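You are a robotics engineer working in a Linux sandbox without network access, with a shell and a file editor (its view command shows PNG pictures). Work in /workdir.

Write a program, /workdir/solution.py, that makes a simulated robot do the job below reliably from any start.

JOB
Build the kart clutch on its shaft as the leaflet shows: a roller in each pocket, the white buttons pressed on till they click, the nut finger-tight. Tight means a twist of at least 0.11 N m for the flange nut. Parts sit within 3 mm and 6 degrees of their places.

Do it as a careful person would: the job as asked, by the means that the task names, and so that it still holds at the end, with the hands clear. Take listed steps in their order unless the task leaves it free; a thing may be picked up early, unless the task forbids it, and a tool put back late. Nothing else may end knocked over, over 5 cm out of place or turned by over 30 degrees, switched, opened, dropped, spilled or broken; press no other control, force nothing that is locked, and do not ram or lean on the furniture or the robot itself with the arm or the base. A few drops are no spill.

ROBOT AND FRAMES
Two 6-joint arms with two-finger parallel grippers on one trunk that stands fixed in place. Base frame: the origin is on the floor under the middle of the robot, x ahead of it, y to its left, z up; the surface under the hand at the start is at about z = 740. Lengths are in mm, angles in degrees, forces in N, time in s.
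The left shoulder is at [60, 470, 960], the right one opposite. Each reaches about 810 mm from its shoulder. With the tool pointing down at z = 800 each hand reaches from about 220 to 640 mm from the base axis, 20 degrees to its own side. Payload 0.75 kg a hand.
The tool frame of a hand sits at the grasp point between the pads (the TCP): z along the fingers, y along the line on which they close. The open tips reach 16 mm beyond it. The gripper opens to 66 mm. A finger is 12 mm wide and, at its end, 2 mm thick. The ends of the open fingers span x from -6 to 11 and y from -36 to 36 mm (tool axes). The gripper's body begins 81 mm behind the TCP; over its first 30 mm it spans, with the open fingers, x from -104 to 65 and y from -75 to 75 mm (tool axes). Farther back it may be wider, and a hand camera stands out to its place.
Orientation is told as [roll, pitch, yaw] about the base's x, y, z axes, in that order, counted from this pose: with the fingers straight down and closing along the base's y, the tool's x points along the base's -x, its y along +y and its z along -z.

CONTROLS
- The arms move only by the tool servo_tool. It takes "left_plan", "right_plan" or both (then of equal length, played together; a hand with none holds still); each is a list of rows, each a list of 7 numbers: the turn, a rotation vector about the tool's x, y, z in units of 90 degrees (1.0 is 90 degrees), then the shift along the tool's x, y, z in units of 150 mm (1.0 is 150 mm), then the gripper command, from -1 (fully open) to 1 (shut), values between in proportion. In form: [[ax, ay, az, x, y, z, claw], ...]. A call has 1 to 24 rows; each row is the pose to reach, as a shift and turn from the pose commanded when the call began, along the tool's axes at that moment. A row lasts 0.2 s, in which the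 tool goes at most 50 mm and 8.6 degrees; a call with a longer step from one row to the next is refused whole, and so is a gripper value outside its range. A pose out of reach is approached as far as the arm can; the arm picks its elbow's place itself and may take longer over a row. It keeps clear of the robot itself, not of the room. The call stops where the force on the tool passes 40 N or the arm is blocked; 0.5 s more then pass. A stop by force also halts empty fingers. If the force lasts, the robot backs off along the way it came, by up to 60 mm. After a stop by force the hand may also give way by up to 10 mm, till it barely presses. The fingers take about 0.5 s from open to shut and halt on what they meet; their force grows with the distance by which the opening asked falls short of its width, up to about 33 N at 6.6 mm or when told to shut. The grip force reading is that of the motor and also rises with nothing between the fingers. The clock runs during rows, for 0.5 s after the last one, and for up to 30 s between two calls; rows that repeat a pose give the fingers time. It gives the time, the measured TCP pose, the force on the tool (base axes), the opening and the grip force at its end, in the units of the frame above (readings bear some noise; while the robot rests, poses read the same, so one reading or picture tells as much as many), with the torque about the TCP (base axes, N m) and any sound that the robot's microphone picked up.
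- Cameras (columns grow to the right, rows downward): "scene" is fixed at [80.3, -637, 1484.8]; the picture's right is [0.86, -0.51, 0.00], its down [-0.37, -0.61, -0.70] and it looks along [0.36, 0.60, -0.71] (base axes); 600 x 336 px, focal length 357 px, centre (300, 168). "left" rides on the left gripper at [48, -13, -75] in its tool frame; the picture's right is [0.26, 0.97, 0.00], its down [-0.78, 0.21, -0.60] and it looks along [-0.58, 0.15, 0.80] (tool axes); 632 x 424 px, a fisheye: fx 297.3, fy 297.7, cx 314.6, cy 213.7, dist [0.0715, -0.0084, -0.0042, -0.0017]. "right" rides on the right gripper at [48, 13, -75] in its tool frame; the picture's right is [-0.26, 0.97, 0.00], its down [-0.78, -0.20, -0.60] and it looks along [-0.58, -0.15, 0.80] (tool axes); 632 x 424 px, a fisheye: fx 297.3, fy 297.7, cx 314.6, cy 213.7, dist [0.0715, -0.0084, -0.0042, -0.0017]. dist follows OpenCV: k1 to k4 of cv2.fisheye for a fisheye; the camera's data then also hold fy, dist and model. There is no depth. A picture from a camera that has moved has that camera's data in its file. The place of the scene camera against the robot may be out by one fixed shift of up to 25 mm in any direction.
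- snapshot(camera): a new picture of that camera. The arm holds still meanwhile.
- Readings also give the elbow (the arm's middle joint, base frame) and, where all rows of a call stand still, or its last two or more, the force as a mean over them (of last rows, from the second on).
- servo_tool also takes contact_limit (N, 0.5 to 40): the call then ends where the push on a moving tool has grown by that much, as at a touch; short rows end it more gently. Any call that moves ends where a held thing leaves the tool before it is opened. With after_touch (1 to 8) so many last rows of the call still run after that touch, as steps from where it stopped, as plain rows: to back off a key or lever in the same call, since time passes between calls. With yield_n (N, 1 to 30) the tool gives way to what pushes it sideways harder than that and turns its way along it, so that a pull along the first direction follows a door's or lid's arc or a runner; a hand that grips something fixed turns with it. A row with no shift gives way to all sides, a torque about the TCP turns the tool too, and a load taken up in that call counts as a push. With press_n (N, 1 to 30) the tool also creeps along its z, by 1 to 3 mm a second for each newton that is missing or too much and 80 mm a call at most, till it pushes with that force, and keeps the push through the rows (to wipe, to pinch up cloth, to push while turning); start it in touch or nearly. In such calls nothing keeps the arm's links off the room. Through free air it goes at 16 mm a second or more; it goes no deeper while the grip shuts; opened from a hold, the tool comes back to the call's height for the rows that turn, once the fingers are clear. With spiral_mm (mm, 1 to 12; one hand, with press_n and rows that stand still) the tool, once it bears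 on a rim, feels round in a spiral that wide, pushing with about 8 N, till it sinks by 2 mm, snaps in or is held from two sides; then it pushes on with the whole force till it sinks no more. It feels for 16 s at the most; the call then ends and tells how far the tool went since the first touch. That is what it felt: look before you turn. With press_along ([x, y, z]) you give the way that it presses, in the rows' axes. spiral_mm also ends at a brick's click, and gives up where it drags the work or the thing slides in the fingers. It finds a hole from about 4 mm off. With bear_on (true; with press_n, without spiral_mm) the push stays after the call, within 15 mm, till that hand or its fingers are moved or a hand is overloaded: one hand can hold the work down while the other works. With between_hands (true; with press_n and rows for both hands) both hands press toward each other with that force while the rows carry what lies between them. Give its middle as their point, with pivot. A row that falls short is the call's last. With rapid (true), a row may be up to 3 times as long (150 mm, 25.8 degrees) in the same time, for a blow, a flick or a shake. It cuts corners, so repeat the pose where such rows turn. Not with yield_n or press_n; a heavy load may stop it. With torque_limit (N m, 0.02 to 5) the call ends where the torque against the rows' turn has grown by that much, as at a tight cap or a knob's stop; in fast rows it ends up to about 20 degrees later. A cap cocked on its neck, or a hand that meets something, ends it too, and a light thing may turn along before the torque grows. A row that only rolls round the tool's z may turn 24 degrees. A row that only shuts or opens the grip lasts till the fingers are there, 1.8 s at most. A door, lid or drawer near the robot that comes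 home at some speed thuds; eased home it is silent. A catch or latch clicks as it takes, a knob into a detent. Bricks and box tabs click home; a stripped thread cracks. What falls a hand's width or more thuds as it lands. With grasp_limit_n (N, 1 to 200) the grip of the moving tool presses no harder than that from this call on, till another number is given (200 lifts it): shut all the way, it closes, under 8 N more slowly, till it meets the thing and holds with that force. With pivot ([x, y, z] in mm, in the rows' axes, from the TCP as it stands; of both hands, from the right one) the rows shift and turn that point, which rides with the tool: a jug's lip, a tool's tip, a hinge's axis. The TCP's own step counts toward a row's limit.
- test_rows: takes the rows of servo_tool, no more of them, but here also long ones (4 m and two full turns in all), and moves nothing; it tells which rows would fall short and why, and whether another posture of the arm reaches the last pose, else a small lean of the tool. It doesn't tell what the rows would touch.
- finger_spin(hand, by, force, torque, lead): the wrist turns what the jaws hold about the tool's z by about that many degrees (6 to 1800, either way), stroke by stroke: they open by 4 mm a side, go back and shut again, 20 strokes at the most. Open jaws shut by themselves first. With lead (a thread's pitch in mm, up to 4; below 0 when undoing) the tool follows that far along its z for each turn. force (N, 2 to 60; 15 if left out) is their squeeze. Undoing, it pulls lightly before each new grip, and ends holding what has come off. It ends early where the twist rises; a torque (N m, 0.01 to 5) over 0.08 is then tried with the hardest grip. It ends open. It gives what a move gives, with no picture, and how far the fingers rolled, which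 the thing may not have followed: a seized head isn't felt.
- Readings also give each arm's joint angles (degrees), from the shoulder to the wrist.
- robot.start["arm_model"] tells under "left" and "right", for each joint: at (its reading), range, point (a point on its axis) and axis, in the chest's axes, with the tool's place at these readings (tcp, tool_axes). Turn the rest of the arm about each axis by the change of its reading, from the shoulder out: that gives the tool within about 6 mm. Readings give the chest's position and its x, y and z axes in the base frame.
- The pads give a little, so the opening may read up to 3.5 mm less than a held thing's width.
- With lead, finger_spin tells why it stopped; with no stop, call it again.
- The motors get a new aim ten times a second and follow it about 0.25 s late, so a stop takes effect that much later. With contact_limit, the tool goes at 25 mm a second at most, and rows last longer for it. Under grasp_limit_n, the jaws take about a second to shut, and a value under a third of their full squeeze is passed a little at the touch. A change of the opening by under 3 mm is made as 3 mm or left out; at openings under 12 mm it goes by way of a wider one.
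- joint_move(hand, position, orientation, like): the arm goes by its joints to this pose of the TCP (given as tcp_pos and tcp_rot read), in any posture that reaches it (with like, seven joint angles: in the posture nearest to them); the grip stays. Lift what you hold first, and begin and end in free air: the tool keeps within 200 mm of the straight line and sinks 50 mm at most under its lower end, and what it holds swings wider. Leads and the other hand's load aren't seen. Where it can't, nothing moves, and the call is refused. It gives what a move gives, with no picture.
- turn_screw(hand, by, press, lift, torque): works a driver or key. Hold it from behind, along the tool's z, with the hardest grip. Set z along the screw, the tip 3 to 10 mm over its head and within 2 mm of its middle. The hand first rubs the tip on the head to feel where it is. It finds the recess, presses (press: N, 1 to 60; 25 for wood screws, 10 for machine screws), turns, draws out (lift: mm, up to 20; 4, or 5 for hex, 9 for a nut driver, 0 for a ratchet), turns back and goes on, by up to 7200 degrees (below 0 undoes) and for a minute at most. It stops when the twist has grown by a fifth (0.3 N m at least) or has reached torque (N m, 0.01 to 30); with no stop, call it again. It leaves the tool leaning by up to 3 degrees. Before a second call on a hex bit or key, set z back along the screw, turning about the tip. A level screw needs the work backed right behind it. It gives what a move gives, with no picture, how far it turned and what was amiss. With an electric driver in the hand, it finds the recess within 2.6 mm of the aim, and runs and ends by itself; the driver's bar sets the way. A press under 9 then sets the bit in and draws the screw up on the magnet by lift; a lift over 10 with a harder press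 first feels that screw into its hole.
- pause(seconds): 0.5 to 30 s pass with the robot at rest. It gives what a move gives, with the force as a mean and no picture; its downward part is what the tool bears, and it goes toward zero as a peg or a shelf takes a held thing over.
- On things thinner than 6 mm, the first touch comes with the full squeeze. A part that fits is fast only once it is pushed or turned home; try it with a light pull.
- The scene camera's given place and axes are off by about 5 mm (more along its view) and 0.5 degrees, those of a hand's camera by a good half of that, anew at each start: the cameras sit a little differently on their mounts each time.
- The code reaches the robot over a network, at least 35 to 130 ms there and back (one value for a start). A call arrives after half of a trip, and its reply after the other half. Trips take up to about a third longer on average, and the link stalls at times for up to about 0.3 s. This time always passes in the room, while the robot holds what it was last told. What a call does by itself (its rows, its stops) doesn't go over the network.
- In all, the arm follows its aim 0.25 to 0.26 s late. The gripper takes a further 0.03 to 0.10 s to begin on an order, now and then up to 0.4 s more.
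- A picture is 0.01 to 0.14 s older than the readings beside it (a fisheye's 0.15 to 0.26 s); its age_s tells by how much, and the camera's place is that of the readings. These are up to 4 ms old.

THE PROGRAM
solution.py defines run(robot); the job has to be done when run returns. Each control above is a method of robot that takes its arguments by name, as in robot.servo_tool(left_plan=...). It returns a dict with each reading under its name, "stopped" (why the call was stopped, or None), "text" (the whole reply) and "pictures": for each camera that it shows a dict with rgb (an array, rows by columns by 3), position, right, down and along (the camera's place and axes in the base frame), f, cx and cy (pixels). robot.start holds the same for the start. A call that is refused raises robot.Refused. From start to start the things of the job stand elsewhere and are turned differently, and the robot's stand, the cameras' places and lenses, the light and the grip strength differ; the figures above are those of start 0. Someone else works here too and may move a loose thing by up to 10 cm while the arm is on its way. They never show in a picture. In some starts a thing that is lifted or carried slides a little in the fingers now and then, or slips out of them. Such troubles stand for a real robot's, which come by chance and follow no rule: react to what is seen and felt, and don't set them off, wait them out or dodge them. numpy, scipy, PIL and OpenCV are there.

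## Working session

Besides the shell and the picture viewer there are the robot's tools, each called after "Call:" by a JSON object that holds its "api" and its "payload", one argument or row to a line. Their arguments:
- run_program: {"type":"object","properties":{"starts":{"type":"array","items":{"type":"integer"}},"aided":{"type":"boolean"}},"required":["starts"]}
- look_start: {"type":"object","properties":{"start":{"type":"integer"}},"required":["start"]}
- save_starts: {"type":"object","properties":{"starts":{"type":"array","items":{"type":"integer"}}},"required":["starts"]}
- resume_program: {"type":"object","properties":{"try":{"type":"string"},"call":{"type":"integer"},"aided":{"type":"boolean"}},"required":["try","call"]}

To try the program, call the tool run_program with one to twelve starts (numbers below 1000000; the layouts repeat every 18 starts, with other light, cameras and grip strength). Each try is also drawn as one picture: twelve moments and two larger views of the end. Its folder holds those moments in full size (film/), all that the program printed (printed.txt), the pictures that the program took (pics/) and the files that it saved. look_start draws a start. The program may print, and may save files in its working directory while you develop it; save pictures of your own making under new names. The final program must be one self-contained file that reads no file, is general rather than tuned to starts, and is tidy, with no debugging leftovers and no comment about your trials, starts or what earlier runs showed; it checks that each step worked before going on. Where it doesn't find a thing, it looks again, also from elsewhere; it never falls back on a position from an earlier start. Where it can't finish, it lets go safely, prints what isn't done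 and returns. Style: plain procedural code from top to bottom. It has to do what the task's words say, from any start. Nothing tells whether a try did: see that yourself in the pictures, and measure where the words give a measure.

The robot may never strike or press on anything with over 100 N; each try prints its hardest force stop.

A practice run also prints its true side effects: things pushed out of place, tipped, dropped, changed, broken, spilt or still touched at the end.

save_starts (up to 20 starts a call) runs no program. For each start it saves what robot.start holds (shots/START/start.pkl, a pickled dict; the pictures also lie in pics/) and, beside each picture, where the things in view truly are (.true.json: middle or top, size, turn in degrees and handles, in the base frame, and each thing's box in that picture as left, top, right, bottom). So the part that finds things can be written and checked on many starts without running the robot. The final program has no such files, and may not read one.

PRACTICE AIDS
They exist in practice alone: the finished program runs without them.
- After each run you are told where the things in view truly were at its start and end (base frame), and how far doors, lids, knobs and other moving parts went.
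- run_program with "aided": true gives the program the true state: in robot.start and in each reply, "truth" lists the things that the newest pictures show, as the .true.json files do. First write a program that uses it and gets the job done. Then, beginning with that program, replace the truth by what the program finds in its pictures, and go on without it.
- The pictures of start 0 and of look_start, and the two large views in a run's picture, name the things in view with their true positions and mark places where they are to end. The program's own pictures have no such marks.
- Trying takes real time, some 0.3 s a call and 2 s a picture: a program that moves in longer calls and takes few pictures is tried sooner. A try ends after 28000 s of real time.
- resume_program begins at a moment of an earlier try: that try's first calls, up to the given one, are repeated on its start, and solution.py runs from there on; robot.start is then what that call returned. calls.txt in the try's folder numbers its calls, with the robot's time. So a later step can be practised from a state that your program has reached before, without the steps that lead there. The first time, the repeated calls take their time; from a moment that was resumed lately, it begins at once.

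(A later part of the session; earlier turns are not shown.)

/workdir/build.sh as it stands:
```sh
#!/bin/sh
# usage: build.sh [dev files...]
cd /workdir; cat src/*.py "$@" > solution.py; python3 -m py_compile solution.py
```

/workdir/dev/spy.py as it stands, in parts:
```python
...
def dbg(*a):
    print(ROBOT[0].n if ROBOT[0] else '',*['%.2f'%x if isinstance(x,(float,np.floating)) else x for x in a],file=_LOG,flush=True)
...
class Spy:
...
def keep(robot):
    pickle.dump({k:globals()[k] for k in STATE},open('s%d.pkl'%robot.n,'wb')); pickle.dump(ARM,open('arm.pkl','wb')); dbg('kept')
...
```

```bash
cd /workdir && cat src/60_find.py src/65_plan.py
```

```text
# ---------------------------------------------------------------- finding the parts
# A tint is a colour's lightness, redness and yellowness against the bench's wood.

LEVEL = np.eye(3)[:2]

# count, radius and height as it stands, lowest and highest tint, and the ring that has this tint
KINDS = {
    'ramp plate': (1, 50, 16, (-2, -2, -3), (2, -0.15, -0.6), (16, 46)),
    'sliding sheave': (1, 52, 34, (-1.2, -0.32, -0.62), (1, -0.05, -0.2), (14, 49)),
    'fixed sheave': (1, 52, 58, (-1.2, -0.2, 0.12), (1, 0.13, 2), (14, 49)),
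    'roller': (6, 9, 13, (-2, -3, -0.45), (1, -0.28, 2), (0, 7)),
    'idler': (1, 17, 14, (-2, 0.13, 0.05), (1, 2, 2), (12, 17)),
    'spacer': (1, 16, 10, (-3, -0.3, -0.7), (-0.3, 0.04, -0.05), (9, 15.5)),
    'washer': (1, 16, 5, (-0.35, -0.3, -0.62), (1, 0, -0.14), (7.5, 15)),
    'nut': (1, 12.5, 14, (-2, -0.15, 0.14), (1, 0.15, 2), (5, 12)),
    'button': (3, 6.5, 21, (-0.05, -0.3, -0.62), (1, 0, -0.13), (0, 7))}
JIG_TINT, JIG_SIZE, JIG_HEIGHT = ((-1.3, 0.0, -0.6), (0.1, 0.5, -0.08)), np.array([128, 148]), 16
THINGS = []
WORK = {'mistaken': [], 'rests': []}


def wood_colour(view):
    """The wood's colour in a picture, judged by its hue in this camera's other pictures."""
    if 'wood' not in view:
        top, seen = top_view(view, level_grid((200, -600), (680, 560), TABLE, 4.0), 0.3)
        colours = top[seen] if seen.sum() > 100 else view['rgb'][view['clear'] > 0].astype(np.float32)
        known = ARM[view['hand']].get('wood', np.median(colours, axis=0))
        tints = tint_of(colours, known)
        alike = (np.abs(tints) < [0.6, 0.08, 0.14]).all(1)
        view['wood'] = np.median(colours[alike], axis=0) if alike.sum() > 100 else known
    return view['wood']


def tint_of(colours, wood):
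    logs = np.log(colours + 10) - np.log(wood + 10)
    return logs @ np.array([[2, 2, 2], [6, -6, 0], [3, 3, -6]], np.float32).T / 6


def tint_map(views, grid):
    """Median tint of a level grid over several pictures, and where any of them shows it."""
    layers = np.full((len(views),) + grid.shape, np.nan, np.float32)
    for layer, view in zip(layers, views):
        top, seen = top_view(view, grid, 0.4)
        layer[seen] = tint_of(top[seen], wood_colour(view))
    layers.sort(axis=0)
    count = np.isfinite(layers[..., :1]).sum(0, keepdims=True)
    tints = np.nan_to_num(sum(np.take_along_axis(layers, k, 0)[0] for k in ((count - 1) // 2, count // 2)) / 2)
    seen = count[0, ..., 0] > 0
    wood = ((np.abs(tints) < [0.45, 0.09, 0.18]).all(2) & seen).astype(np.float32)
    size = (int(130 / (grid[1, 0, 0] - grid[0, 0, 0])),) * 2
    drift = cv2.blur(tints * wood[..., None], size) / (cv2.blur(wood, size)[..., None] + 0.03)
    return (tints - drift) * seen[..., None], seen


def within(tints, low, high):
    """How surely each tint lies between two others (0 to 1)."""
    margin = np.minimum(tints - np.float32(low), np.float32(high) - tints) / np.float32([0.2, 0.07, 0.1])
    return np.clip(0.5 + margin.min(-1), 0, 1)


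def blob_scores(tints, grid, kind):
    """How much each place of a map looks like the middle of such a part."""
    low, high, (inner, outer) = KINDS[kind][3:]
    step = grid[1, 0, 0] - grid[0, 0, 0]
    span = np.arange(-int((outer + 14) / step), int((outer + 14) / step) + 1) * step
    radii = np.hypot(span[:, None], span)
    body, around = (radii >= inner) & (radii <= outer), (radii > outer + 6) & (radii < outer + 14)
    return cv2.filter2D(within(tints, low, high), -1, (body / body.sum() - around / around.sum()).astype(np.float32))


def lying(yaw):
    """Axes of a part that lies with its own axis pointing to this azimuth."""
    return rot_z(yaw) @ rot_y(90)


def is_lying(thing):
    return abs(thing['turn'][2, 2]) < 0.7


def nearest_views(views, point, count):
    """The pictures that show a point from nearest."""
    showing = [view for view in views if sample(view['clear'], project(view, point)[None, None])[0, 0]]
    return sorted(showing, key=lambda view: np.linalg.norm(view['eye'] - point))[:count]


def hole_depth(view, position, turn):
    """How much darker the middle of a button's nearer end is than the ring round it; None if no end shows."""
    facing = unit(view['eye'] - position) @ turn[:, 2]
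    span = np.linspace(-2, 2, 9)
    spots = lattice(span, span, [10.5 * np.sign(facing)])[:, None] + np.vstack([circle(1, 0), circle(4.3, 0)])[:, 0]
    pixels = project(view, position + spots @ turn.T)
    if abs(facing) < 0.4 or sample(view['clear'], pixels, cv2.INTER_NEAREST).mean() < 0.7:
        return None
    grey = np.log(sample(view['rgb'].astype(np.float32), pixels).mean(2) + 10)
    return (np.sort(grey[:, 13:])[:, 2] - grey[:, :13].mean(1)).max()


def likeness(view, kind, position, turn):
    """How much of a part at this pose has the part's hue in a picture (0 to 1)."""
    _, radius, height, low, high, (inner, outer) = KINDS[kind]
    if kind in ('roller', 'button'):
        points = position + circle(3, radius * 0.8)[:, 0]
    else:
        top = {'fixed sheave': 6, 'sliding sheave': 18, 'ramp plate': 4, 'nut': 8}.get(kind, height)
        points = position + circle((inner + outer) / 2, top)[:, 0] @ turn.T
    pixels = project(view, points)[None]
    shown = sample(view['clear'], pixels, cv2.INTER_NEAREST)[0] > 0
    tints = tint_of(sample(view['rgb'], pixels)[0].astype(np.float32), wood_colour(view))
    dbg('   tint', kind, np.round(100 * np.median(tints[shown], axis=0)) if shown.any() else None)
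    return within(tints, (-9,) + low[1:], (9,) + high[1:])[shown].sum() / max(shown.sum(), 4)


def postures(kind, place):
    """The poses in which a part may rest at a place."""
    floor = TABLE + JIG_HEIGHT * (np.abs(place - WORK['axis'])[:2] < JIG_SIZE / 2).all()
    if kind == 'roller':
        return [(at_height(place, floor + z), lying(yaw)) for z in (9, 17) for yaw in (0, 90)]
    if kind == 'button':
        return [(at_height(place, floor + 6.5), lying(yaw)) for yaw in range(0, 360, 90)]
    return [(at_height(place, floor), np.eye(3))]


def twists_for(kind, turn, angle):
    """The turn about the vertical that a picture can tell for a part."""
    return [angle * UP] if abs(turn[2, 2]) < 0.7 or 'marks' in SHAPES[kind] else []


def size_up(views, kind, place):
    """Fit a part that was spotted near a place."""
    views = nearest_views(views, place, 4)
    reach = 14 if kind == 'sliding sheave' else 7
    fits = [fit_pose(views, kind, position, turn, reach * LEVEL, twists_for(kind, turn, 60))
            for position, turn in postures(kind, place) if views]
    position, turn, support = max(fits, key=lambda fit: fit[2], default=(place, np.eye(3), 0))
    return {'kind': kind, 'position': position, 'turn': turn, 'support': support, 'fitted': False, 'lost': False}


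def spot(views, tints, grid, free, kind, count):
    """The likeliest parts of a kind on the free places of a map."""
    scores = blob_scores(tints, grid, kind) * free
    found = []
    while len(found) < count + 2 and scores.max() > 0.22:
        place = grid.reshape(-1, 3)[scores.argmax()]
        thing = size_up(views, kind, place)
        doubts = sum(gap(place, other) < 15 for other in WORK['mistaken'])
        thing['score'] = scores.max() * thing['support'] * 0.6 ** doubts
        dbg('   spot', kind, thing['position'], scores.max(), thing['support'])
        found.append(thing)
        scores[np.linalg.norm(grid - place, axis=2) < 2 * KINDS[kind][1] + 6] = 0
    return [thing for thing in sorted(found, key=lambda thing: -thing['score'])[:count] if thing['score'] > 0.1]


def outside(grid, things, margin=4):
    """Mask of the grid's places that none of these things covers."""
    free = np.ones(grid.shape[:2], bool)
    for thing in things:
        free &= np.linalg.norm(grid[..., :2] - thing['position'][:2], axis=2) > KINDS[thing['kind']][1] + margin
    return free


def find_jig(views, tints, grid):
    """Find the shaft, and mark the leaflet and what else stands behind the jig."""
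    step = grid[1, 0, 0] - grid[0, 0, 0]
    scores = cv2.blur(within(tints, *JIG_TINT), tuple((JIG_SIZE[::-1] / step).astype(int).tolist()))
    place = at_height(grid.reshape(-1, 3)[scores.argmax()], TABLE)
    views = nearest_views(views, place + 30 * UP, 6)
    WORK['axis'], _, support = fit_pose(views, 'collar', place, np.eye(3), 14 * LEVEL)
    paper = ((tints[..., 2] < -0.13) & (grid[..., 0] > place[0] + 80)).astype(np.uint8)
    _, labels, boxes, _ = cv2.connectedComponentsWithStats(cv2.morphologyEx(paper, cv2.MORPH_OPEN, disc(3 / step)))
    WORK['leaflet'] = np.zeros(grid.shape[:2], np.uint8)
    for label, (left, _, wide, _, _) in enumerate(boxes):
        if label and 200 < wide * step < 800 and left > 0:
            points = np.argwhere(labels == label)[:, ::-1]
            behind = np.c_[points[:, 0], np.full(len(points), len(grid))]
            cv2.fillConvexPoly(WORK['leaflet'], cv2.convexHull(np.vstack([points, behind])), 1)
    return scores.max() > 0.45 and support > 0.25


def find_bench(views):
    """Find the jig and the part of the bench on which things may lie; tells whether that worked."""
    for hand in HANDS:
        ARM[hand]['wood'] = np.median([wood_colour(view) for view in views if view['hand'] == hand], axis=0)
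    grid = level_grid(BENCH_LOW, BENCH_HIGH, TABLE + 8, MAP_STEP)
    tints, seen = tint_map(views, grid)
    if not find_jig(views, tints, grid):
        return False
    wood = ((np.abs(tints) < [0.6, 0.1, 0.18]).all(2) & seen).astype(np.uint8)
    _, labels, boxes, _ = cv2.connectedComponentsWithStats(cv2.morphologyEx(wood, cv2.MORPH_OPEN, disc(6)))
    left, _, wide, _, _ = boxes[1 + boxes[1:, 4].argmax()]
    WORK['free'] = (WORK['leaflet'] == 0) & (np.abs(grid - WORK['axis'])[..., :2] > JIG_SIZE / 2).any(2)
    WORK['free'][:, :left + 4] = WORK['free'][:, left + wide - 4:] = WORK['free'][grid[..., 0] < 176] = False
    return True


def find_parts(views):
    """Add to THINGS those missing parts that the pictures show."""
    grid = level_grid(BENCH_LOW, BENCH_HIGH, TABLE + 8, MAP_STEP)
    tints, raised = (tint_map(views, grid + z * UP)[0] for z in (0, 12))
    for kind in KINDS:
        missing = KINDS[kind][0] - sum(thing['kind'] == kind for thing in THINGS)
        if missing:
            THINGS.extend(spot(views, raised if kind == 'roller' else tints, grid,
                               WORK['free'] & outside(grid, THINGS), kind, missing))
    WORK['rests'] += [thing['position'] for thing in loose('roller') if thing['position'][2] > TABLE + 13]


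def loose(kind):
    return [thing for thing in THINGS if thing['kind'] == kind and not thing['fitted'] and not thing['lost']]


def fitted(kind):
    return [thing for thing in THINGS if thing['kind'] == kind and thing['fitted']]


# ---------------------------------------------------------------- room for the hand

# Parts as stacks of discs: (radius, top).
DISCS = {'fixed sheave': [(52, 6), (30, 12), (12, 58)], 'sliding sheave': [(52, 20), (16.5, 32)],
         'ramp plate': [(50, 4), (15, 16)], 'roller': [(9, 9)], 'button': [(6.5, 10.5)]}
SHAFT_TOP = 126.0


def raise_disc(heights, centre, radius, top):
    mask = np.zeros(heights.shape, np.uint8)
    cell = (np.asarray(centre[:2]) - BENCH_LOW) / MAP_STEP * 8
    cv2.circle(mask, (int(cell[1]), int(cell[0])), int(radius / MAP_STEP * 8), 1, -1, shift=3)
    np.maximum(heights, np.float32(top) * mask, out=heights)


def map_ground():
    """Heights of what stays put: bench, robot, leaflet, jig and shaft."""
    grid = level_grid(BENCH_LOW, BENCH_HIGH, TABLE, MAP_STEP)
    depth = cv2.distanceTransform(WORK['leaflet'], cv2.DIST_L2, 3) * MAP_STEP
    heights = np.minimum(TABLE + (10 + 2 * depth) * (depth > 0), TABLE + 270).astype(np.float32)
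    heights[(np.abs(grid - WORK['axis'])[..., :2] <= JIG_SIZE / 2).all(2)] = TABLE + JIG_HEIGHT
    for bolt in lattice((-55, 55), (-65, 65), (0,)):
        raise_disc(heights, WORK['axis'] + bolt, 8, TABLE + 22)
    heights[grid[..., 0] < 175] = TABLE + 95
    sides = grid[WORK['free'], 1]
    heights[(grid[..., 1] < sides.min() - 50) | (grid[..., 1] > sides.max() + 50)] = TABLE + 200
    raise_disc(heights, WORK['axis'], 22, TABLE + 30)
    raise_disc(heights, WORK['axis'], 8.5, TABLE + 112)
    raise_disc(heights, WORK['axis'], 6, TABLE + SHAFT_TOP)
    WORK['ground'] = heights


def post_places(sheave, z):
    return [sheave['position'] + sheave['turn'] @ (POST_RADIUS * heading(angle) + z * UP) for angle in POSTS]


def height_maps(without=None, built=False):
    """How high things stand over the bench: closely for the fingers, widely for the rest of the hand."""
    heights = WORK['ground'].copy()
    if built:
        raise_disc(heights, WORK['axis'], 52, TABLE + 108)
    for rest_place in WORK['rests']:
        raise_disc(heights, rest_place, 44, TABLE + 12)
    for thing in THINGS:
        kind, position = thing['kind'], thing['position']
        if kind == 'sliding sheave' and all(thing is not held for held in HELD.values()):
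            for post in post_places(thing, 33.5):
                raise_disc(heights, post, 2.5, post[2])
        if thing is not without and not thing['lost']:
            for radius, top in DISCS.get(kind, [KINDS[kind][1:3]]):
                raise_disc(heights, position, radius + 4 * (kind == 'button' and is_lying(thing)), position[2] + top)
    return heights, cv2.dilate(heights, disc(5))


def room_under(heights, points):
    """The least height of each set of points over a height map."""
    cells = np.clip(((points[..., :2] - BENCH_LOW) / MAP_STEP + 0.5).astype(int), 0, np.array(heights.shape) - 1)
    return (points[..., 2] - heights[cells[..., 0], cells[..., 1]]).min(-1)


def both_fingers(width):
    return np.vstack([finger_points(width, side) for side in (-1, 1)])


def pose_costs(hand, positions, turns, widths, rise, maps):
    """How awkward tool poses are, entered from `rise` above; infinite where they can't be taken."""
    costs = 2 * (1 + turns[:, 2, 2] + sum(strain(rough_joints(hand, positions + h * UP, turns)) for h in (0, rise)))
    able = np.isfinite(costs)
    room = room_under(maps[1], positions[able, None] + HAND_BODY @ turns[able].transpose(0, 2, 1))
    costs[able] += np.where(room > 5, np.maximum((22 - room) / 17, 0) ** 2, np.inf)
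    able = np.isfinite(costs)
    fingers = both_fingers(0) + widths[able, None, None] * (both_fingers(1) - both_fingers(0))
    points = positions[able, None] + fingers @ turns[able].transpose(0, 2, 1)
    costs[able] += np.where(room_under(maps[0], points) > -1.5, 0, np.inf) + 0.4 * (room_under(maps[1], points) < -1.5)
    return costs


# ---------------------------------------------------------------- choosing grips
# A grip is the tool's place and axes in the part's own axes, with the width of the part between the pads.

# width between the pads, and how high over the part's foot the finger tips end
UPRIGHT_GRIP = {'spacer': (32, 2), 'fixed sheave': (24, 34), 'idler': (34, 3), 'sliding sheave': (33, 23.5),
                'ramp plate': (29.5, 5.5), 'washer': (32, 0), 'nut': (18, 6), 'roller': (18, -3), 'button': (13, -3)}
LEANS = (-35, -25, -10, 0, 10, 20, 28, 35, 40, 45, 50)
SLACK = 7.0


def grip_at(thing, point, facing, lean, width, final=True):
    """The grip whose fingers' lowest corner is level with a point and whose pads close over it."""
    turn = tool_turn(facing, lean)
    aside = 5 * np.clip(lean / 55, -1, 1)
    lift = (5 - abs(aside)) * abs(np.sin(np.radians(lean)))
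    aside -= FINGER_TIP[0] * (thing['kind'] == 'nut')
    position = point + lift * UP - turn @ (FINGER_TIP + [aside, 0, 0])
    return {'place': (position - thing['position']) @ thing['turn'], 'turn': thing['turn'].T @ turn,
            'width': width, 'final': final}


def grips_for(thing):
    """The grips on a part as it lies; only `final` ones serve to fit it."""
    kind, middle, axis = thing['kind'], thing['position'], thing['turn'][:, 2]
    ways = [(turn, lean) for turn in range(0, 360, 15) for lean in LEANS]
    if not is_lying(thing):
        (width, height), yaw = UPRIGHT_GRIP[kind], azimuth(thing['turn'][:, 0])
        return [grip_at(thing, middle + height * UP, yaw + turn, lean, width, kind != 'nut' or abs(lean) <= 20)
                for turn, lean in ways if kind != 'nut' or turn % 60 == 30]
    if kind == 'roller':
        return [grip_at(thing, middle - 1.5 * UP, azimuth(axis) + turn, lean, 13)
                for turn, lean in ways if turn % 180 == 90]
    return [grip_at(thing, middle + 3 * axis * (turn == 180) - 5 * UP, azimuth(axis) + turn, lean,
                    round(np.abs(heading(turn)) @ [13, 21, 0]), turn == 180 and lean > 30) for turn, lean in ways]


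def tool_for(grip, position, turn):
    """The tool's pose when a part in this grip has that pose."""
    return position + turn @ grip['place'], turn @ grip['turn']


def grip_costs(grips, poses, rise, maps):
    """Costs by hand, pose of the part and grip."""
    positions, turns = (np.array(values) for values in zip(*poses))
    places = positions[:, None] + np.array([grip['place'] for grip in grips]) @ turns.transpose(0, 2, 1)
    tools = turns[:, None] @ np.array([grip['turn'] for grip in grips])
    widths = np.tile([grip['width'] + SLACK for grip in grips], len(poses))
    return np.array([pose_costs(hand, places.reshape(-1, 3), tools.reshape(-1, 3, 3), widths, rise, maps)
                     for hand in HANDS]).reshape(2, len(poses), len(grips))


def twist_costs(grips, poses, angle, maps):
    """Costs by hand, pose and grip of turning a part by an angle about the vertical."""
    return np.max([grip_costs(grips, [(position, rot_z(part) @ turn) for position, turn in poses], 0, maps)
                   for part in np.linspace(0, angle, abs(angle) // 15 + 1)], axis=0)


def seat_costs(thing, grips, seats, maps):
    rise = 25 if thing['kind'] in ('roller', 'button') else TABLE + SHAFT_TOP + 12 - seats[0][0][2]
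    costs = grip_costs(grips, seats, rise, maps) + [0 if grip['final'] else np.inf for grip in grips]
    if thing['kind'] == 'nut':
        costs += twist_costs(grips, seats, -60, maps) + [25 * (1 + grip['turn'][2, 2]) for grip in grips]
    return costs


def resting(thing, place=(0, 0), yaw=0):
    """The part as it would rest on the bench at a place."""
    height = {'roller': 9, 'button': 6.5}.get(thing['kind'], 0)
    return dict(thing, position=at_height(place, TABLE + height), turn=lying(yaw) if height else rot_z(yaw))


def free_places(thing, maps):
    """Places of the bench with room to put a part down and take it again."""
    bare = (maps[0] <= TABLE) & WORK['free']
    room = cv2.distanceTransform(bare.astype(np.uint8), cv2.DIST_L2, 3) * MAP_STEP
    places = level_grid(BENCH_LOW, BENCH_HIGH, TABLE, MAP_STEP)[::20, ::20]
    wanted = max(KINDS[thing['kind']][1] + 18, 42)
    return places[(room[::20, ::20] > wanted) & (places[..., 0] > 250) & (places[..., 0] < 560)
                  & (np.abs(places[..., 1]) < 380)]


def taking_costs(thing, grips, maps):
    return grip_costs(grips, [(thing['position'], thing['turn'])], 25, maps) + [0.7 * (not g['final']) for g in grips]


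def best_plan(costs, grips, goals, direct):
    hand, goal, grip = np.unravel_index(costs.argmin(), costs.shape)
    return {'cost': costs.min(), 'hand': HANDS[hand], 'grip': grips[grip], 'goal': goals[goal], 'direct': direct}


def plan_direct(thing, seats):
    """The cheapest way to bring a part straight to one of its seats."""
    maps, grips = height_maps(thing), grips_for(thing)
    return best_plan(taking_costs(thing, grips, maps) + seat_costs(thing, grips, seats, maps), grips, seats, True)


def bench_stops(thing, maps):
    """Poses in which a part could be put down on the bench."""
    stops = [resting(thing, place, yaw) for place in free_places(thing, maps) for yaw in range(0, 360, 30)]
    return [(stop['position'], stop['turn']) for stop in stops + [resting(thing, WORK['axis'])]]


def plan_detour(thing, seats):
    """The cheapest way to bring a part to a place on the bench from which it can go to a seat."""
    maps, later, grips = height_maps(thing), height_maps(thing, built=True), grips_for(thing)
    take = taking_costs(thing, grips, maps)
    best = np.argsort(take.min((0, 1)))[:40]
    grips, take = [grips[k] for k in best], take[..., best]
    stops = bench_stops(thing, maps)
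    again = [grip for grip in grips_for(resting(thing)) if grip['final']]
    again = again[::1 if len(again) < 50 else 5]
    onward = grip_costs(again, stops, 25, later) + seat_costs(thing, again, seats, maps).min(1, keepdims=True)
    costs = 0.6 * (take + grip_costs(grips, stops, 25, maps)) + onward.min((0, 2))[:, None] + 1.5
    return best_plan(costs, grips, stops, False)


def plan_move(thing, seats):
    plan = plan_direct(thing, seats)
    return plan if plan['cost'] < 3 else min(plan, plan_detour(thing, seats), key=lambda plan: plan['cost'])


def in_shadow(thing):
    """Whether the finished clutch would make a part much harder to take."""
    grips = grips_for(thing)
    now, later = (taking_costs(thing, grips, height_maps(thing, built)).min() for built in (False, True))
    return later > now + 1
```

```bash
cd /workdir && cat src/70_handling.py
```

```text
# ---------------------------------------------------------------- getting about

MASS = {'fixed sheave': 0.15, 'sliding sheave': 0.15, 'ramp plate': 0.1}


def held_pose(hand):
    """Position and axes of the part in a hand."""
    (tip, tool), grip = pose(hand), HELD[hand]['grip']
    turn = tool @ grip['turn'].T
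    return tip - turn @ grip['place'], turn


def in_tool(hand, points=np.zeros(3)):
    """Points of the held part in the tool frame."""
    grip = HELD[hand]['grip']
    return (points - grip['place']) @ grip['turn']


def foot_of(kind):
    return {'roller': -6.5, 'button': -10.5}.get(kind, 0.0)


def top_of(thing):
    kind = thing['kind']
    return thing['position'][2] + (KINDS[kind][1] if is_lying(thing) else foot_of(kind) + KINDS[kind][2])


def hull_of(kind):
    radius, height = KINDS[kind][1:3]
    rings = (radius, 0), (radius / 2, 0), (min(radius, 17), height)
    return np.vstack([circle(ring, foot_of(kind) + z)[:, 0] for ring, z in rings])


def room_at(hand, q, heights):
    """How high the hand and what it holds are over a height map."""
    points = [HAND_BODY, both_fingers(ARM[hand]['width'])]
    points += [in_tool(hand, hull_of(HELD[hand]['kind']))] if HELD[hand] else []
    tip, tool = true_tool(hand, q)
    return room_under(heights, tip + np.vstack(points) @ tool.T)


def raised(hand, q, by):
    """Joint readings with the finger tips straight higher; the tool tilts where the arm is too short."""
    tip, tool = true_tool(hand, q)
    upper = joints_for(hand, tip + by * UP, tool)
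    if not strain(upper) < strain(q) + 0.15 or not np.isfinite(strain(upper)):
        upper = nudged(hand, q, FINGER_TIP, by * UP, joints=(0, 1, 2))
    return np.clip(upper, JOINT_LOW, JOINT_HIGH)


def withdraw(robot, hand):
    """Go straight up until the hand and what it holds are over everything near."""
    heights, path = cv2.dilate(height_maps(HELD[hand])[1], disc(8)), [ARM[hand]['q']]
    while room_at(hand, path[-1], heights) < 8 and len(path) < 16:
        path.append(raised(hand, path[-1], 8))
    follow(robot, hand, path[1:], 0.25, False)


def travel(robot, hand, goal):
    """Go to these joint readings over whatever stands between, and over loose parts wherever they may be."""
    if np.abs(ARM[OTHER[hand]]['q'] - PARK[OTHER[hand]]).max() > 8 and goal is not PARK[hand]:
        travel(robot, OTHER[hand], PARK[OTHER[hand]])
    tallest = max([KINDS[kind][2] for kind in KINDS if not fitted(kind)], default=0)
    heights = np.maximum(height_maps(HELD[hand])[1], TABLE + tallest - 6)
    out, back = [ARM[hand]['q']], [goal]
    for _ in range(30):
        rooms = [room_at(hand, q, heights) for q in np.linspace(out[-1], back[-1], 24)]
        if min(rooms) > 14:
            break
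        lower = min(out, back, key=lambda path: true_tool(hand, path[-1])[0][2])
        lower = out if rooms[0] <= 14 else back if rooms[-1] <= 14 else lower
        lower.append(raised(hand, lower[-1], 16))
    follow(robot, hand, out[1:] + back[::-1])


def look_at(robot, hand, target, distance, slant):
    """A picture of a point from this far, about `slant` degrees off the vertical."""
    turns = np.array([tool_turn(facing, lean) for facing in range(0, 360, 15) for lean in range(-20, 55, 10)])
    place = mount(hand)[0]
    ray = unit(FINGER_TIP + [14, 0, 0] - place)
    positions = target - turns @ (place + distance * ray)
    costs = pose_costs(hand, positions, turns, np.full(len(turns), 66), 0, height_maps())
    costs += ((np.degrees(np.arccos(-turns[:, 2] @ ray)) - slant) / 12) ** 2
    costs += np.abs(rough_joints(hand, positions, turns) - ARM[hand]['q']).max(1) / 150
    if not np.isfinite(costs.min()):
        raise RuntimeError('the %s hand has no place to look from' % hand)
    ARM[hand]['claw'] = -1.0
    travel(robot, hand, joints_for(hand, positions[costs.argmin()], turns[costs.argmin()]))
    return look(robot, hand)


def nearer_hand(point):
    return min(HANDS, key=lambda hand: gap(point, SHOULDER[hand]))


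def off_by(hand, point, goal):
    tip, tool = pose(hand)
    return goal - tip - tool @ point


def bring(robot, hand, point, goal, level, upright=1.5):
    """Nudge a point of the tool through free air until it is within these distances of a goal."""
    for k in range(7):
        error = off_by(hand, point, goal)
        if np.hypot(error[0], error[1]) < level + 0.1 * k and abs(error[2]) < upright:
            break
        tip, tool = pose(hand)
        if np.linalg.norm(error) > 4:
            q = joints_for(hand, tip + error, tool)
        else:
            q = nudged(hand, ARM[hand]['q'], point, error, joints=(3, 4, 5))
            if abs(true_tool(hand, q)[0][2] - tip[2] - error[2]) > 0.7 * upright:
                q = nudged(hand, ARM[hand]['q'], point, error)
        follow(robot, hand, [q])
    dbg('bring', k, off_by(hand, point, goal))


def slide(robot, hand, point, goal, turn=None):
    """Move a point of the tool slowly along a straight line, the tool keeping near a turn."""
    tool, error = pose(hand)[1], off_by(hand, point, goal)
    turn = tool if turn is None else turn
    if np.linalg.norm(error) < 14 and np.linalg.norm(rotvec(turn @ tool.T)) < 2:
        path = [nudged(hand, ARM[hand]['q'], point, error)]
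    else:
        path = [joints_for(hand, goal - share * error - turn @ point, turn) for share in (0.75, 0.5, 0.25, 0)]
    return follow(robot, hand, path, 0.1, False)


def arc(hand, point, centre, turn, angle):
    """Joint readings that turn the tool about the vertical from a turn on, a point of it staying at a centre."""
    turns = [rot_z(part) @ turn for part in np.linspace(0, angle, int(abs(angle) / 10) + 2)[1:]]
    return np.array([joints_for(hand, centre - turn @ point, turn) for turn in turns])


# ---------------------------------------------------------------- taking and leaving parts

def viewpoint(hand, position, turn, maps):
    """Joint readings a little back from a tool pose, from which the camera sees what it would grip."""
    places = np.array([position - back * turn[:, 2] + up * UP for back, up in ((32, 14), (20, 24), (0, 32), (0, 25))])
    costs = pose_costs(hand, places, np.array([turn] * 4), np.full(4, 50), 0, maps) + [0, 0.5, 1, 3]
    return joints_for(hand, places[costs.argmin() if np.isfinite(costs.min()) else -1], turn)


def sight(view, thing):
    """Measure a part in a close picture; tells whether it lies as it was thought to."""
    kind, place = thing['kind'], thing['position']
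    yaws = {'button': (0, 90, 180, 270), 'roller': (0, 90), 'sliding sheave': (0, 60), 'ramp plate': (0, 60)}
    turns = [rot_z(yaw) @ thing['turn'] for yaw in yaws.get(kind, [0])]
    fits = [fit_pose([view], kind, place, turn, 8 * LEVEL, twists_for(kind, turn, 48 if is_lying(thing) else 32))
            for turn in turns]
    position, turn, support = max(fits, key=lambda fit: fit[2])
    dbg('  fits', np.round([100 * fit[2] for fit in fits]))
    if kind == 'button':
        ends = sorted([turn, turn @ rot_x(180)], key=lambda turn: (view['eye'] - position) @ turn[:, 2])
        fits = [fit_pose([view], kind, position, turn, 3 * LEVEL, [15 * UP]) for turn in ends]
        depth = hole_depth(view, *fits[0][:2])
        known = int(ends[1][:, 2] @ thing['turn'][:, 2] > 0)
        position, turn, support = fits[known if depth is None else int(depth < 0.2)]
        dbg('  hole', depth, fits[0][2], fits[1][2])
    shifted, turned = gap(position, place), np.linalg.norm(rotvec(turn @ thing['turn'].T))
    dbg('sight', kind, position - place, turned, support, likeness(view, kind, position, turn))
    if support < 0.3:
        thing.update(lost=not thing['fitted'])
        WORK['mistaken'].append(place)
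        raise RuntimeError('the %s is not where it was' % kind)
    thing.update(position=position, turn=turn)
    return shifted < 6 and turned < 12


def note_grip(view, position, turn):
    """Keep how the part lies in the hand that took this picture."""
    thing = HELD[view['hand']]
    thing['grip'] = dict(thing['grip'], place=(view['tip'] - position) @ turn, turn=turn.T @ view['tool'])


def take(robot, hand, thing, grip):
    """Grip a part; tells whether it lay so that this grip could be taken."""
    ARM[hand]['claw'] = 1 - 50 / 33
    travel(robot, hand, viewpoint(hand, *tool_for(grip, thing['position'], thing['turn']), height_maps(thing)))
    if not sight(look(robot, hand), thing):
        return False
    position, turn = tool_for(grip, thing['position'], thing['turn'])
    tips = position + turn @ FINGER_TIP
    above = max(top_of(thing) + 6 - tips[2], 10) * UP
    ARM[hand]['claw'] = 1 - (grip['width'] + SLACK + 1) / 33
    follow(robot, hand, [joints_for(hand, position + above, turn)], 0.3)
    bring(robot, hand, FINGER_TIP, tips + above, 1.2, 4)
    for _ in range(3):
        if abs(off_by(hand, FINGER_TIP, tips)[2]) > 0.9:
            slide(robot, hand, FINGER_TIP, tips)
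    dbg('down', off_by(hand, FINGER_TIP, tips), ARM[hand]['force'])
    if off_by(hand, FINGER_TIP, tips)[2] < -4.5:
        raise RuntimeError('the fingers met something over the %s' % thing['kind'])
    width = set_grip(robot, hand, 0)
    dbg('gripped', off_by(hand, FINGER_TIP, tips), width)
    if not -5 < width - grip['width'] < 2.5 and (grip['final'] or width < 8):
        set_grip(robot, hand, max(width, grip['width']) + SLACK)
        raise RuntimeError('the grip on the %s missed' % thing['kind'])
    view = look(robot, hand)
    across = unit(at_height(view['tool'][:, 1], 0))
    middle = thing['position'] + across * ((view['tip'] + view['tool'] @ FINGER_TIP - thing['position']) @ across)
    position, turn, support = fit_pose([view], thing['kind'], middle, thing['turn'],
                                       [0.7 * across, 4 * np.cross(UP, across)],
                                       twists_for(thing['kind'], thing['turn'], 10), 0.04)
    dbg('in hand', (position - middle) @ np.array([np.cross(across, UP), across, UP]).T, support)
    HELD[hand], LOAD[hand], thing['grip'] = thing, MASS.get(thing['kind'], 0.0), grip
    note_grip(view, position, turn)
    return True


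def check_grip(view):
    """Measure again how the part lies in the hand; tells whether it has stayed as it was."""
    hand = view['hand']
    (position, turn), (x, y, z), kind = held_pose(hand), view['tool'].T, HELD[hand]['kind']
    stayed = fit_pose([view], kind, position, turn, [0.7 * x, 0.7 * y])
    slid = fit_pose([view], kind, position, turn, [7 * x, 0.7 * y, 7 * z], [16 * y], 0.04)
    dbg('regrip', (slid[0] - position) @ view['tool'], rotvec(slid[1] @ turn.T) @ y, slid[2], stayed[2])
    best = slid if slid[2] > 1.3 * stayed[2] else stayed
    if best[2] < 0.3:
        raise RuntimeError('the %s has shifted too far in the fingers' % kind)
    note_grip(view, *best[:2])
    return best is stayed


def without_held(view):
    position, turn = held_pose(view['hand'])
    return masked(view, position + hull_of(HELD[view['hand']]['kind']) @ turn.T)


def hover(robot, hand, position, turn):
    """Carry the held part to a pose in the air; gives a picture in which its place in the hand is known."""
    travel(robot, hand, joints_for(hand, *tool_for(HELD[hand]['grip'], position, turn)))
    for _ in range(3):
        view = look(robot, hand)
        if check_grip(view):
            break
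        q = joints_for(hand, *tool_for(HELD[hand]['grip'], position, turn))
        if not np.isfinite(strain(q)):
            raise RuntimeError('the %s has turned too far in the fingers' % HELD[hand]['kind'])
        follow(robot, hand, [q], 0.2)
    return view


def feel_round(robot, hand, point, radius):
    """Circle with a light push, so that a part finds its way past the edge it rests on."""
    q = ARM[hand]['q']
    path = [nudged(hand, q, point, radius * heading(angle) - 3 * UP, radius * heading(2 * angle)[1])
            for angle in range(0, 450, 45)]
    follow(robot, hand, path + [nudged(hand, q, point, -3 * UP)], 0.08, False)


def work_down(robot, hand, point, goal, edges, leeway):
    """Lower a point of the held part past edges at these heights over a goal; gives the height that is left."""
    turn, radii = pose(hand)[1], [3, 4, 5, 6]
    for _ in range(40):
        left = -off_by(hand, point, goal)[2]
        if left < 1:
            break
        step = np.clip(min([left - edge for edge in edges if edge < left + 3] + [left]) + 2, 5.5, 13)
        slide(robot, hand, point, goal + max(left - step, -2) * UP, turn)
        now = -off_by(hand, point, goal)[2]
        dbg('sink', left, step, off_by(hand, point, goal), ARM[hand]['force'])
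        if left - now < 1.5:
            if now < leeway or not radii:
                break
            feel_round(robot, hand, point, radii.pop(0))
            dbg('felt', off_by(hand, point, goal), ARM[hand]['force'])
            if now + off_by(hand, point, goal)[2] > 1.8:
                goal = goal - 0.7 * at_height(off_by(hand, point, goal), 0)
    return -off_by(hand, point, goal)[2]


def let_go(robot, hand):
    thing = HELD[hand]
    rest(robot, hand)
    thing['position'], thing['turn'] = held_pose(hand)
    LOAD[hand], HELD[hand] = 0.0, None
    set_grip(robot, hand, ARM[hand]['width'] + SLACK + 2)
    withdraw(robot, hand)


def put_down(robot, hand, position, turn):
    """Set the held part on the bench."""
    thing = HELD[hand]
    travel(robot, hand, joints_for(hand, *tool_for(thing['grip'], position + 12 * UP, turn)))
    middle = in_tool(hand)
    for _ in range(3):
        if off_by(hand, middle, position)[2] < -0.7:
            slide(robot, hand, middle, held_pose(hand)[0] + (off_by(hand, middle, position)[2] - 1) * UP)
    dbg('put down', off_by(hand, middle, position))
    let_go(robot, hand)
    thing.update(resting(thing, thing['position'], azimuth(thing['turn'][:, 2 * is_lying(thing)])))


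def free_hands(robot):
    """After a setback: lift both hands clear, and put down what they hold."""
    for hand in HANDS:
        rest(robot, hand)
        if HELD[hand] and HELD[hand]['fitted']:
            let_go(robot, hand)
        withdraw(robot, hand)
        if HELD[hand]:
            thing, maps = HELD[hand], height_maps(HELD[hand])
            stops = bench_stops(thing, maps)
            costs = grip_costs([thing['grip']], stops, 25, maps)[HANDS.index(hand), :, 0]
            put_down(robot, hand, *stops[costs.argmin()])


def seek(robot, kind):
    """Look for parts that went missing: round where they were, then over the whole bench."""
    places = [thing['position'] for thing in THINGS if thing['lost']]
    THINGS[:] = [thing for thing in THINGS if not thing['lost']]
    built = WORK['axis'] + np.vstack([circle(52, z)[:, 0] for z in (40, 110)])
    for place in places:
        views = [look_at(robot, nearer_hand(place), at_height(place, TABLE) + 50 * heading(angle), 300, 15)
                 for angle in (0, 120, 240)]
        find_parts([masked(view, built) for view in views] if fitted('fixed sheave') else views)
    if not loose(kind):
        for hand in HANDS:
            travel(robot, hand, PARK[hand])
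        WORK['swing'] = wrap(WORK['swing'] + 7, 20)
        views = survey(robot, WORK['swing'])
        THINGS[:] = [thing for thing in THINGS if thing['fitted']]
        find_parts([masked(view, built) for view in views] if fitted('fixed sheave') else views)
    if not loose(kind):
        raise RuntimeError('no %s is to be seen' % kind)
```

```bash
cd /workdir && cat src/80_rings.py src/85_pockets.py src/90_run.py
```

```text
# ---------------------------------------------------------------- parts that go on the shaft

# The heights over the bench at which a part's foot meets an edge on its way down, and its seat.
STAGES = {'spacer': (126, 112, 30), 'fixed sheave': (126, 112, 40), 'idler': (126, 112, 98, 52),
          'sliding sheave': (126, 112, 98, 66), 'ramp plate': (126, 112, 108, 98), 'washer': (126, 114),
          'nut': (126, 119)}


def height_on_shaft(robot, hand, thing):
    """Look along the shaft for a part and note where it is; gives its height over its seat."""
    kind, seat = thing['kind'], WORK['axis'] + STAGES[thing['kind']][-1] * UP
    view = look_at(robot, hand, seat + 12 * UP, 170, 38)
    turn = rot_z(azimuth(thing['turn'][:, 0]))
    fits = [fit_pose([view], kind, seat + z * UP, turn, [*1.5 * LEVEL, 5 * UP], twists_for(kind, turn, 30), 0.03)
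            for z in range(0, int(SHAFT_TOP) + 6 - STAGES[kind][-1], 8)]
    scores = [support + 0.2 * likeness(view, kind, position, turn) for position, turn, support in fits]
    position, turn, support = fits[np.argmax(scores)]
    dbg('on shaft', kind, position - seat, support, np.round(100 * np.array(scores)))
    if support < 0.3:
        thing.update(position=seat, fitted=False, lost=True)
        raise RuntimeError('the %s is not on the shaft' % kind)
    thing.update(position=position, turn=turn)
    return position[2] - seat[2]


def thread_on(robot, hand, seat):
    """Lower the held ring over the shaft to its seat."""
    thing, axis = HELD[hand], WORK['axis']
    stages = np.array(STAGES[thing['kind']])
    hover(robot, hand, axis + (SHAFT_TOP + 10) * UP, seat[1])
    bring(robot, hand, in_tool(hand), axis + (SHAFT_TOP + 6) * UP, 0.9, 2.5)
    left = work_down(robot, hand, in_tool(hand), seat[0], stages - stages[-1], 4.5)
    if left + stages[-1] > SHAFT_TOP - 4.5:
        raise RuntimeError('the %s does not go over the shaft' % thing['kind'])
    let_go(robot, hand)
    if height_on_shaft(robot, hand, thing) > 4:
        raise RuntimeError('the %s hangs over its seat' % thing['kind'])
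    thing.update(fitted=True, position=seat[0])


def screw_on(robot, hand, seat):
    """Start the held nut on the thread and turn it, stroke by stroke, until it is tight."""
    nut, top = HELD[hand], WORK['axis'] + (SHAFT_TOP - 1) * UP
    hover(robot, hand, top + 10 * UP, seat[1])
    foot, turn = in_tool(hand), tool_for(nut['grip'], *seat)[1]
    bring(robot, hand, foot, top + 6 * UP, 0.6, 2)
    work_down(robot, hand, foot, top - 4 * UP, [4], 9)
    feel_round(robot, hand, foot, 2)
    start = held_pose(hand)[0]
    dbg('nut on', start - top, ARM[hand]['force'])
    start = (start + at_height(top, start[2])) / 2
    stroke = 120 if np.isfinite(strain(arc(hand, foot, start, turn, -120))).all() else 60
    nut['fitted'], halts = True, 0
    for turned in range(0, 2200, stroke):
        centre = start - min(turned / 360 * NUT_PITCH, 6) * UP
        done = 0
        while halts < 3:
            path = arc(hand, foot, centre - 1 * UP, rot_z(-done) @ turn, done - stroke)
            if follow(robot, hand, path, 0.9, False, torque_limit=NUT_TORQUE):
                halts = 0
                break
            before, done = done, -rotvec(pose(hand)[1] @ turn.T)[2]
            halts = halts + 1 if done - before < 15 else 1
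            dbg('halt', turned, done, ARM[hand]['width'], robot.last[hand + '_ft_torque'])
        dbg('stroke', turned, off_by(hand, foot, centre), ARM[hand]['force'], robot.last[hand + '_ft_torque'], ARM[hand]['width'])
        if halts:
            break
        HELD[hand] = None
        set_grip(robot, hand, 29)
        centre = centre - stroke / 360 * NUT_PITCH * UP * (turned < 1400)
        follow(robot, hand, arc(hand, foot, centre, rot_z(-stroke) @ turn, stroke), 1.4, False)
        bring(robot, hand, foot, centre, 1.2, 1.2)
        if set_grip(robot, hand, 0) > 21.5:
            start = start + 1.2 * UP
        HELD[hand] = nut
    let_go(robot, hand)
    nut['fitted'] = False
    if height_on_shaft(robot, hand, nut) > 3 or not halts:
        raise RuntimeError('the nut has not run down tight')
    nut['fitted'] = True


NUT_PITCH, NUT_TORQUE = 1.5, 0.22


# ---------------------------------------------------------------- rollers and buttons

# radius and height on the sliding sheave of a part's middle, and the angles at which there is a place for it
SHEAVE_PLACES = {'roller': (POCKET_RADIUS, 21.0, POCKETS), 'button': (POST_RADIUS, 34.0, POSTS)}
ROLLER_DROP, PIN_LENGTH = 3.0, 10.0


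def sheave():
    """The fitted sliding sheave, or one that stands for it until then."""
    to_come = {'position': WORK['axis'] + STAGES['sliding sheave'][-1] * UP, 'turn': np.eye(3)}
    return (fitted('sliding sheave') + [to_come])[0]


def sheave_place(kind, angle):
    radius, z, _ = SHEAVE_PLACES[kind]
    return sheave()['position'] + sheave()['turn'] @ (radius * heading(angle) + z * UP)


def move_sheave(position, turn):
    """Note a new pose of the sheave and of what sits on it."""
    sheave().update(position=position, turn=turn)
    for thing in fitted('roller') + fitted('button'):
        thing['position'] = sheave_place(thing['kind'], thing['angle'])


def seats_for(kind):
    """The poses in which the next part of a kind may be fitted."""
    turn = sheave()['turn']
    if kind in STAGES:
        yaws = range(0, 360, 120 if kind == 'ramp plate' else 15)
        return [(WORK['axis'] + STAGES[kind][-1] * UP, turn @ rot_z(yaw)) for yaw in yaws]
    angles = [angle for angle in SHEAVE_PLACES[kind][2] if all(angle != thing['angle'] for thing in fitted(kind))]
    if kind == 'roller':
        return [(sheave_place(kind, angle) + ROLLER_DROP * UP, turn @ lying(angle + side) @ rot_z(roll))
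                for angle in angles for side in (90, -90) for roll in range(0, 360, 10)]
    return [(sheave_place(kind, angle), rot_z(yaw)) for angle in angles for yaw in range(0, 360, 10)]


def sight_sheave(view, angle):
    """Measure the sheave, which may have turned by up to this angle."""
    seat = WORK['axis'] + STAGES['sliding sheave'][-1] * UP
    position, turn, support = fit_pose([view], 'sliding sheave', seat, sheave()['turn'], 3.5 * LEVEL, [angle * UP], 0.02)
    dbg('sheave', position - seat, rotvec(turn @ sheave()['turn'].T)[2], support)
    if support > 0.3:
        move_sheave(position, turn)


def inspect_sheave(robot, hand):
    view = look_at(robot, hand, sheave()['position'] + 22 * UP, 190, 8)
    sight_sheave(view, 50)
    return view


def in_pocket(view, angle):
    """Whether a picture shows a roller lying in the pocket at this angle."""
    place, turn = sheave_place('roller', angle), sheave()['turn'] @ lying(angle + 90)
    position, tilted, support = fit_pose([view], 'roller', place, turn, 6 * LEVEL, [20 * UP], 0.04)
    dbg('pocket', angle, (position - place) @ turn, rotvec(tilted @ turn.T)[2], support, likeness(view, 'roller', place, turn))
    return likeness(view, 'roller', place, turn) > 0.5 and gap(position, place) < 4.5


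def hover_over_sheave(robot, hand, seat, rise):
    """Bring the held part over its place on the sheave, and give that place as measured from there."""
    thing = HELD[hand]
    kind = thing['kind']
    thing['angle'] = min(SHEAVE_PLACES[kind][2], key=lambda angle: gap(sheave_place(kind, angle), seat[0]))
    sight_sheave(without_held(hover(robot, hand, seat[0] + rise * UP, seat[1])), 5)
    return sheave_place(kind, thing['angle'])


def lay_roller(robot, hand, seat):
    roller = HELD[hand]
    goal = hover_over_sheave(robot, hand, seat, 17) + ROLLER_DROP * UP
    bring(robot, hand, in_tool(hand), goal + 12 * UP, 0.9, 3)
    if work_down(robot, hand, in_tool(hand), goal, [7], 3.5) > 4.5:
        raise RuntimeError('the roller does not go into its pocket')
    let_go(robot, hand)
    if not in_pocket(inspect_sheave(robot, hand), roller['angle']):
        roller['lost'] = True
        raise RuntimeError('the roller is not in its pocket')
    roller.update(fitted=True, position=sheave_place('roller', roller['angle']))


def press_home(robot, hand, point):
    """Push harder and harder until a click is heard; tells whether it came."""
    q, force, since = ARM[hand]['q'], 0.0, len(HEARD)
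    while not any('snap' in sound or 'click' in sound for sound in HEARD[since:]):
        if ARM[hand]['force'][2] > 37 or force > 70:
            break
        force += np.clip(0.6 * (38.5 - ARM[hand]['force'][2]), 1, 4)
        if not bear_down(robot, hand, point, q, force):
            break
        dbg('press', force, off_by(hand, point, true_tool(hand, q)[0] + true_tool(hand, q)[1] @ point), ARM[hand]['force'])
    bear_down(robot, hand, point, q, 0)
    return any('snap' in sound or 'click' in sound for sound in HEARD[since:])


def seat_button(robot, hand, seat):
    button = HELD[hand]
    goal = hover_over_sheave(robot, hand, seat, 18) + foot_of('button') * UP
    foot = in_tool(hand, foot_of('button') * UP)
    bring(robot, hand, foot, goal + (PIN_LENGTH + 4) * UP, 0.6, 1.5)
    if work_down(robot, hand, foot, goal - 1 * UP, [PIN_LENGTH + 1], 5) > 5.5:
        raise RuntimeError('the button does not go on its pin')
    sight_sheave(without_held(look(robot, hand)), 15)
    dbg('on pin', off_by(hand, foot, sheave_place('button', button['angle']) + foot_of('button') * UP))
    if gap(held_pose(hand)[0], sheave_place('button', button['angle'])) > 5.5:
        raise RuntimeError('the button stands beside its pin')
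    if not press_home(robot, hand, foot):
        raise RuntimeError('the button does not click')
    button['fitted'] = True
    let_go(robot, hand)
    inspect_sheave(robot, hand)


def ease_of_seats(kind, angle):
    """The cost of the best free seat, were the sheave turned by this angle."""
    position, turn, part = sheave()['position'], sheave()['turn'], resting(loose(kind)[0])
    move_sheave(position, rot_z(angle) @ turn)
    grips = [grip for grip in grips_for(part) if grip['final']]
    cost = seat_costs(part, grips, seats_for(kind), height_maps()).min()
    move_sheave(position, turn)
    return cost


def turn_sheave(robot, kind):
    """Turn the sheave by its hub if that brings a free seat into easy reach."""
    now = ease_of_seats(kind, 0)
    if now < 2:
        return
    hub, maps = sheave(), height_maps(sheave())
    grips, poses = grips_for(hub), [(hub['position'], hub['turn'])]
    costs = {angle: twist_costs(grips, poses, angle, maps) + taking_costs(hub, grips, maps)
             for angle in (-90, -60, -30, 30, 60, 90)}
    totals = {angle: min(ease_of_seats(kind, angle), 20) + 0.2 * costs[angle].min() for angle in costs}
    angle = min(totals, key=totals.get)
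    dbg('turn sheave', now, totals)
    if totals[angle] > now - 0.5:
        return
    plan = best_plan(costs[angle], grips, poses, True)
    hand = plan['hand']
    if take(robot, hand, hub, plan['grip']):
        LOAD[hand] = 0.0
        follow(robot, hand, arc(hand, in_tool(hand), held_pose(hand)[0], pose(hand)[1], angle), 0.6, False)
        let_go(robot, hand)
        move_sheave(poses[0][0], rot_z(azimuth(hub['turn'][:, 0])))
    inspect_sheave(robot, hand)


# ---------------------------------------------------------------- the job

ORDER = ['spacer', 'fixed sheave', 'idler', 'sliding sheave'] + ['roller'] * 6 + ['button'] * 3 + [
    'ramp plate', 'washer', 'nut']
FITTERS = {'roller': lay_roller, 'button': seat_button, 'nut': screw_on}


def get_bearings(robot):
    """Calibrate the arms and map the bench; tells whether that worked."""
    views = []
    for WORK['swing'] in (0, 7, -6):
        views += survey(robot, WORK['swing'])
        if calibrate(views) and find_bench(views):
            map_ground()
            find_parts(views)
            return True
    return False


def carry_out(robot, thing, plan):
    hand = plan['hand']
    dbg('==', thing['kind'], hand, plan['cost'], plan['direct'], lean_of(thing['turn'] @ plan['grip']['turn']), lean_of(plan['goal'][1] @ plan['grip']['turn']))
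    if not np.isfinite(plan['cost']):
        raise RuntimeError('no grip on the %s is within reach' % thing['kind'])
    if not take(robot, hand, thing, plan['grip']):
        return
    if plan['direct']:
        FITTERS.get(thing['kind'], thread_on)(robot, hand, plan['goal'])
    else:
        put_down(robot, hand, *plan['goal'])


def advance(robot, kind):
    """Make one move toward fitting the next part of a kind."""
    if not loose(kind) or any(thing['lost'] for thing in THINGS):
        seek(robot, kind)
    if kind in ('fixed sheave', 'sliding sheave'):
        for thing in THINGS:
            if thing['kind'] != kind and not thing['fitted'] and thing.get('shifts', 0) < 4 and in_shadow(thing):
                thing['shifts'] = thing.get('shifts', 0) + 1
                plan = plan_detour(thing, seats_for(thing['kind']))
                if np.isfinite(plan['cost']):
                    return carry_out(robot, thing, plan)
    if kind in SHEAVE_PLACES:
        turn_sheave(robot, kind)
    seats = seats_for(kind)
    thing = min(loose(kind), key=lambda thing: plan_direct(thing, seats)['cost'])
    carry_out(robot, thing, plan_move(thing, seats))


def fit_next(robot, kind):
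    """Fit one more part of a kind, trying again after setbacks; tells whether that worked."""
    wanted, setbacks, upset = len(fitted(kind)) + 1, 0, False
    for _ in range(30):
        try:
            if upset:
                free_hands(robot)
                if kind in ('roller', 'button', 'ramp plate'):
                    inspect_sheave(robot, nearer_hand(WORK['axis']))
            upset = False
            if len(fitted(kind)) == wanted or setbacks > 7:
                break
            advance(robot, kind)
        except (RuntimeError, robot.Refused) as setback:
            print('setback:', setback)
            dbg('SETBACK', setback)
            setbacks, upset = setbacks + 1, True
    return len(fitted(kind)) == wanted


def run(robot):
    wake_arms(robot)
    if not get_bearings(robot):
        print('not done: the jig was not found, nothing is fitted')
        return
    for step, kind in enumerate(ORDER):
        if not fit_next(robot, kind):
            print('not done:', ', '.join(ORDER[step:]))
            break
    else:
        print('the clutch is built')
    for hand in HANDS:
        travel(robot, hand, PARK[hand])
```

```bash
cd /workdir && cat > dev/full.py <<'EOF'

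import traceback
_run=run; _fit_next=fit_next
def now(robot): return robot.log[-1][3]['t'] if robot.log else 0
def fit_next(robot,kind):
    keep(robot); t=time.process_time(); ok=_fit_next(robot,kind); dbg('## done',kind,ok,'cpu %.0f'%(time.process_time()-t),'t',now(robot)); return ok
def run(robot):
    robot=Spy(robot)
    try: _run(robot)
    except Exception as e: dbg(traceback.format_exc()); print('CRASH',repr(e)[:200])
    finally: pickle.dump(robot.log,open('log.pkl','wb')); keep(robot)
EOF
sed -i "s/if thing\['score'\] > 0.1\]/if thing['score'] > 0.24]/" src/60_find.py && grep -n "0.24" src/60_find.py; ./build.sh dev/spy.py dev/full.py; cat dev/show.py; df -h /workdir | tail -1; du -sh runs
```

```text
150:    return [thing for thing in sorted(found, key=lambda thing: -thing['score'])[:count] if thing['score'] > 0.24]
# usage: show.py run_dir call... ; crops round the held part (or tips) with its modelled outline
exec(open('/workdir/dev/lib.py').read())
d=sys.argv[1]; ARM.update(pickle.load(open(d+'/arm.pkl','rb'))); ims=[]
half=int(os.environ.get('H',80)) if (os:=__import__('os')) else 0
for c in sys.argv[2:]:
    v=load_view(d+'/v%03d.pkl'%int(c)); C=[]; P=v['tip']+v['tool']@FINGER_TIP
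    if v.get('held'):
        k,p,R=v['held']; C=[outline_of(k,(v['eye']-p)@R)[:,0]@R.T+p]
        T=[t for t in v['truth'] or [] if gap(t['centre'],p)<20 and abs(t['centre'][2]-p[2])<35]; print(c,k,p,[(t['name'],t['centre'],t['tilt']) for t in T])
    im=draw(v,C,around(v,P,half),max(1,round(300/2/half))) if half else gam(v['rgb']).astype(np.uint8)
    ims.append(im)
save('/tmp/a.png',tile(ims,4 if half else 2))
/dev/vda        252G  2.5G   79G   4% /
1.1G	runs
```

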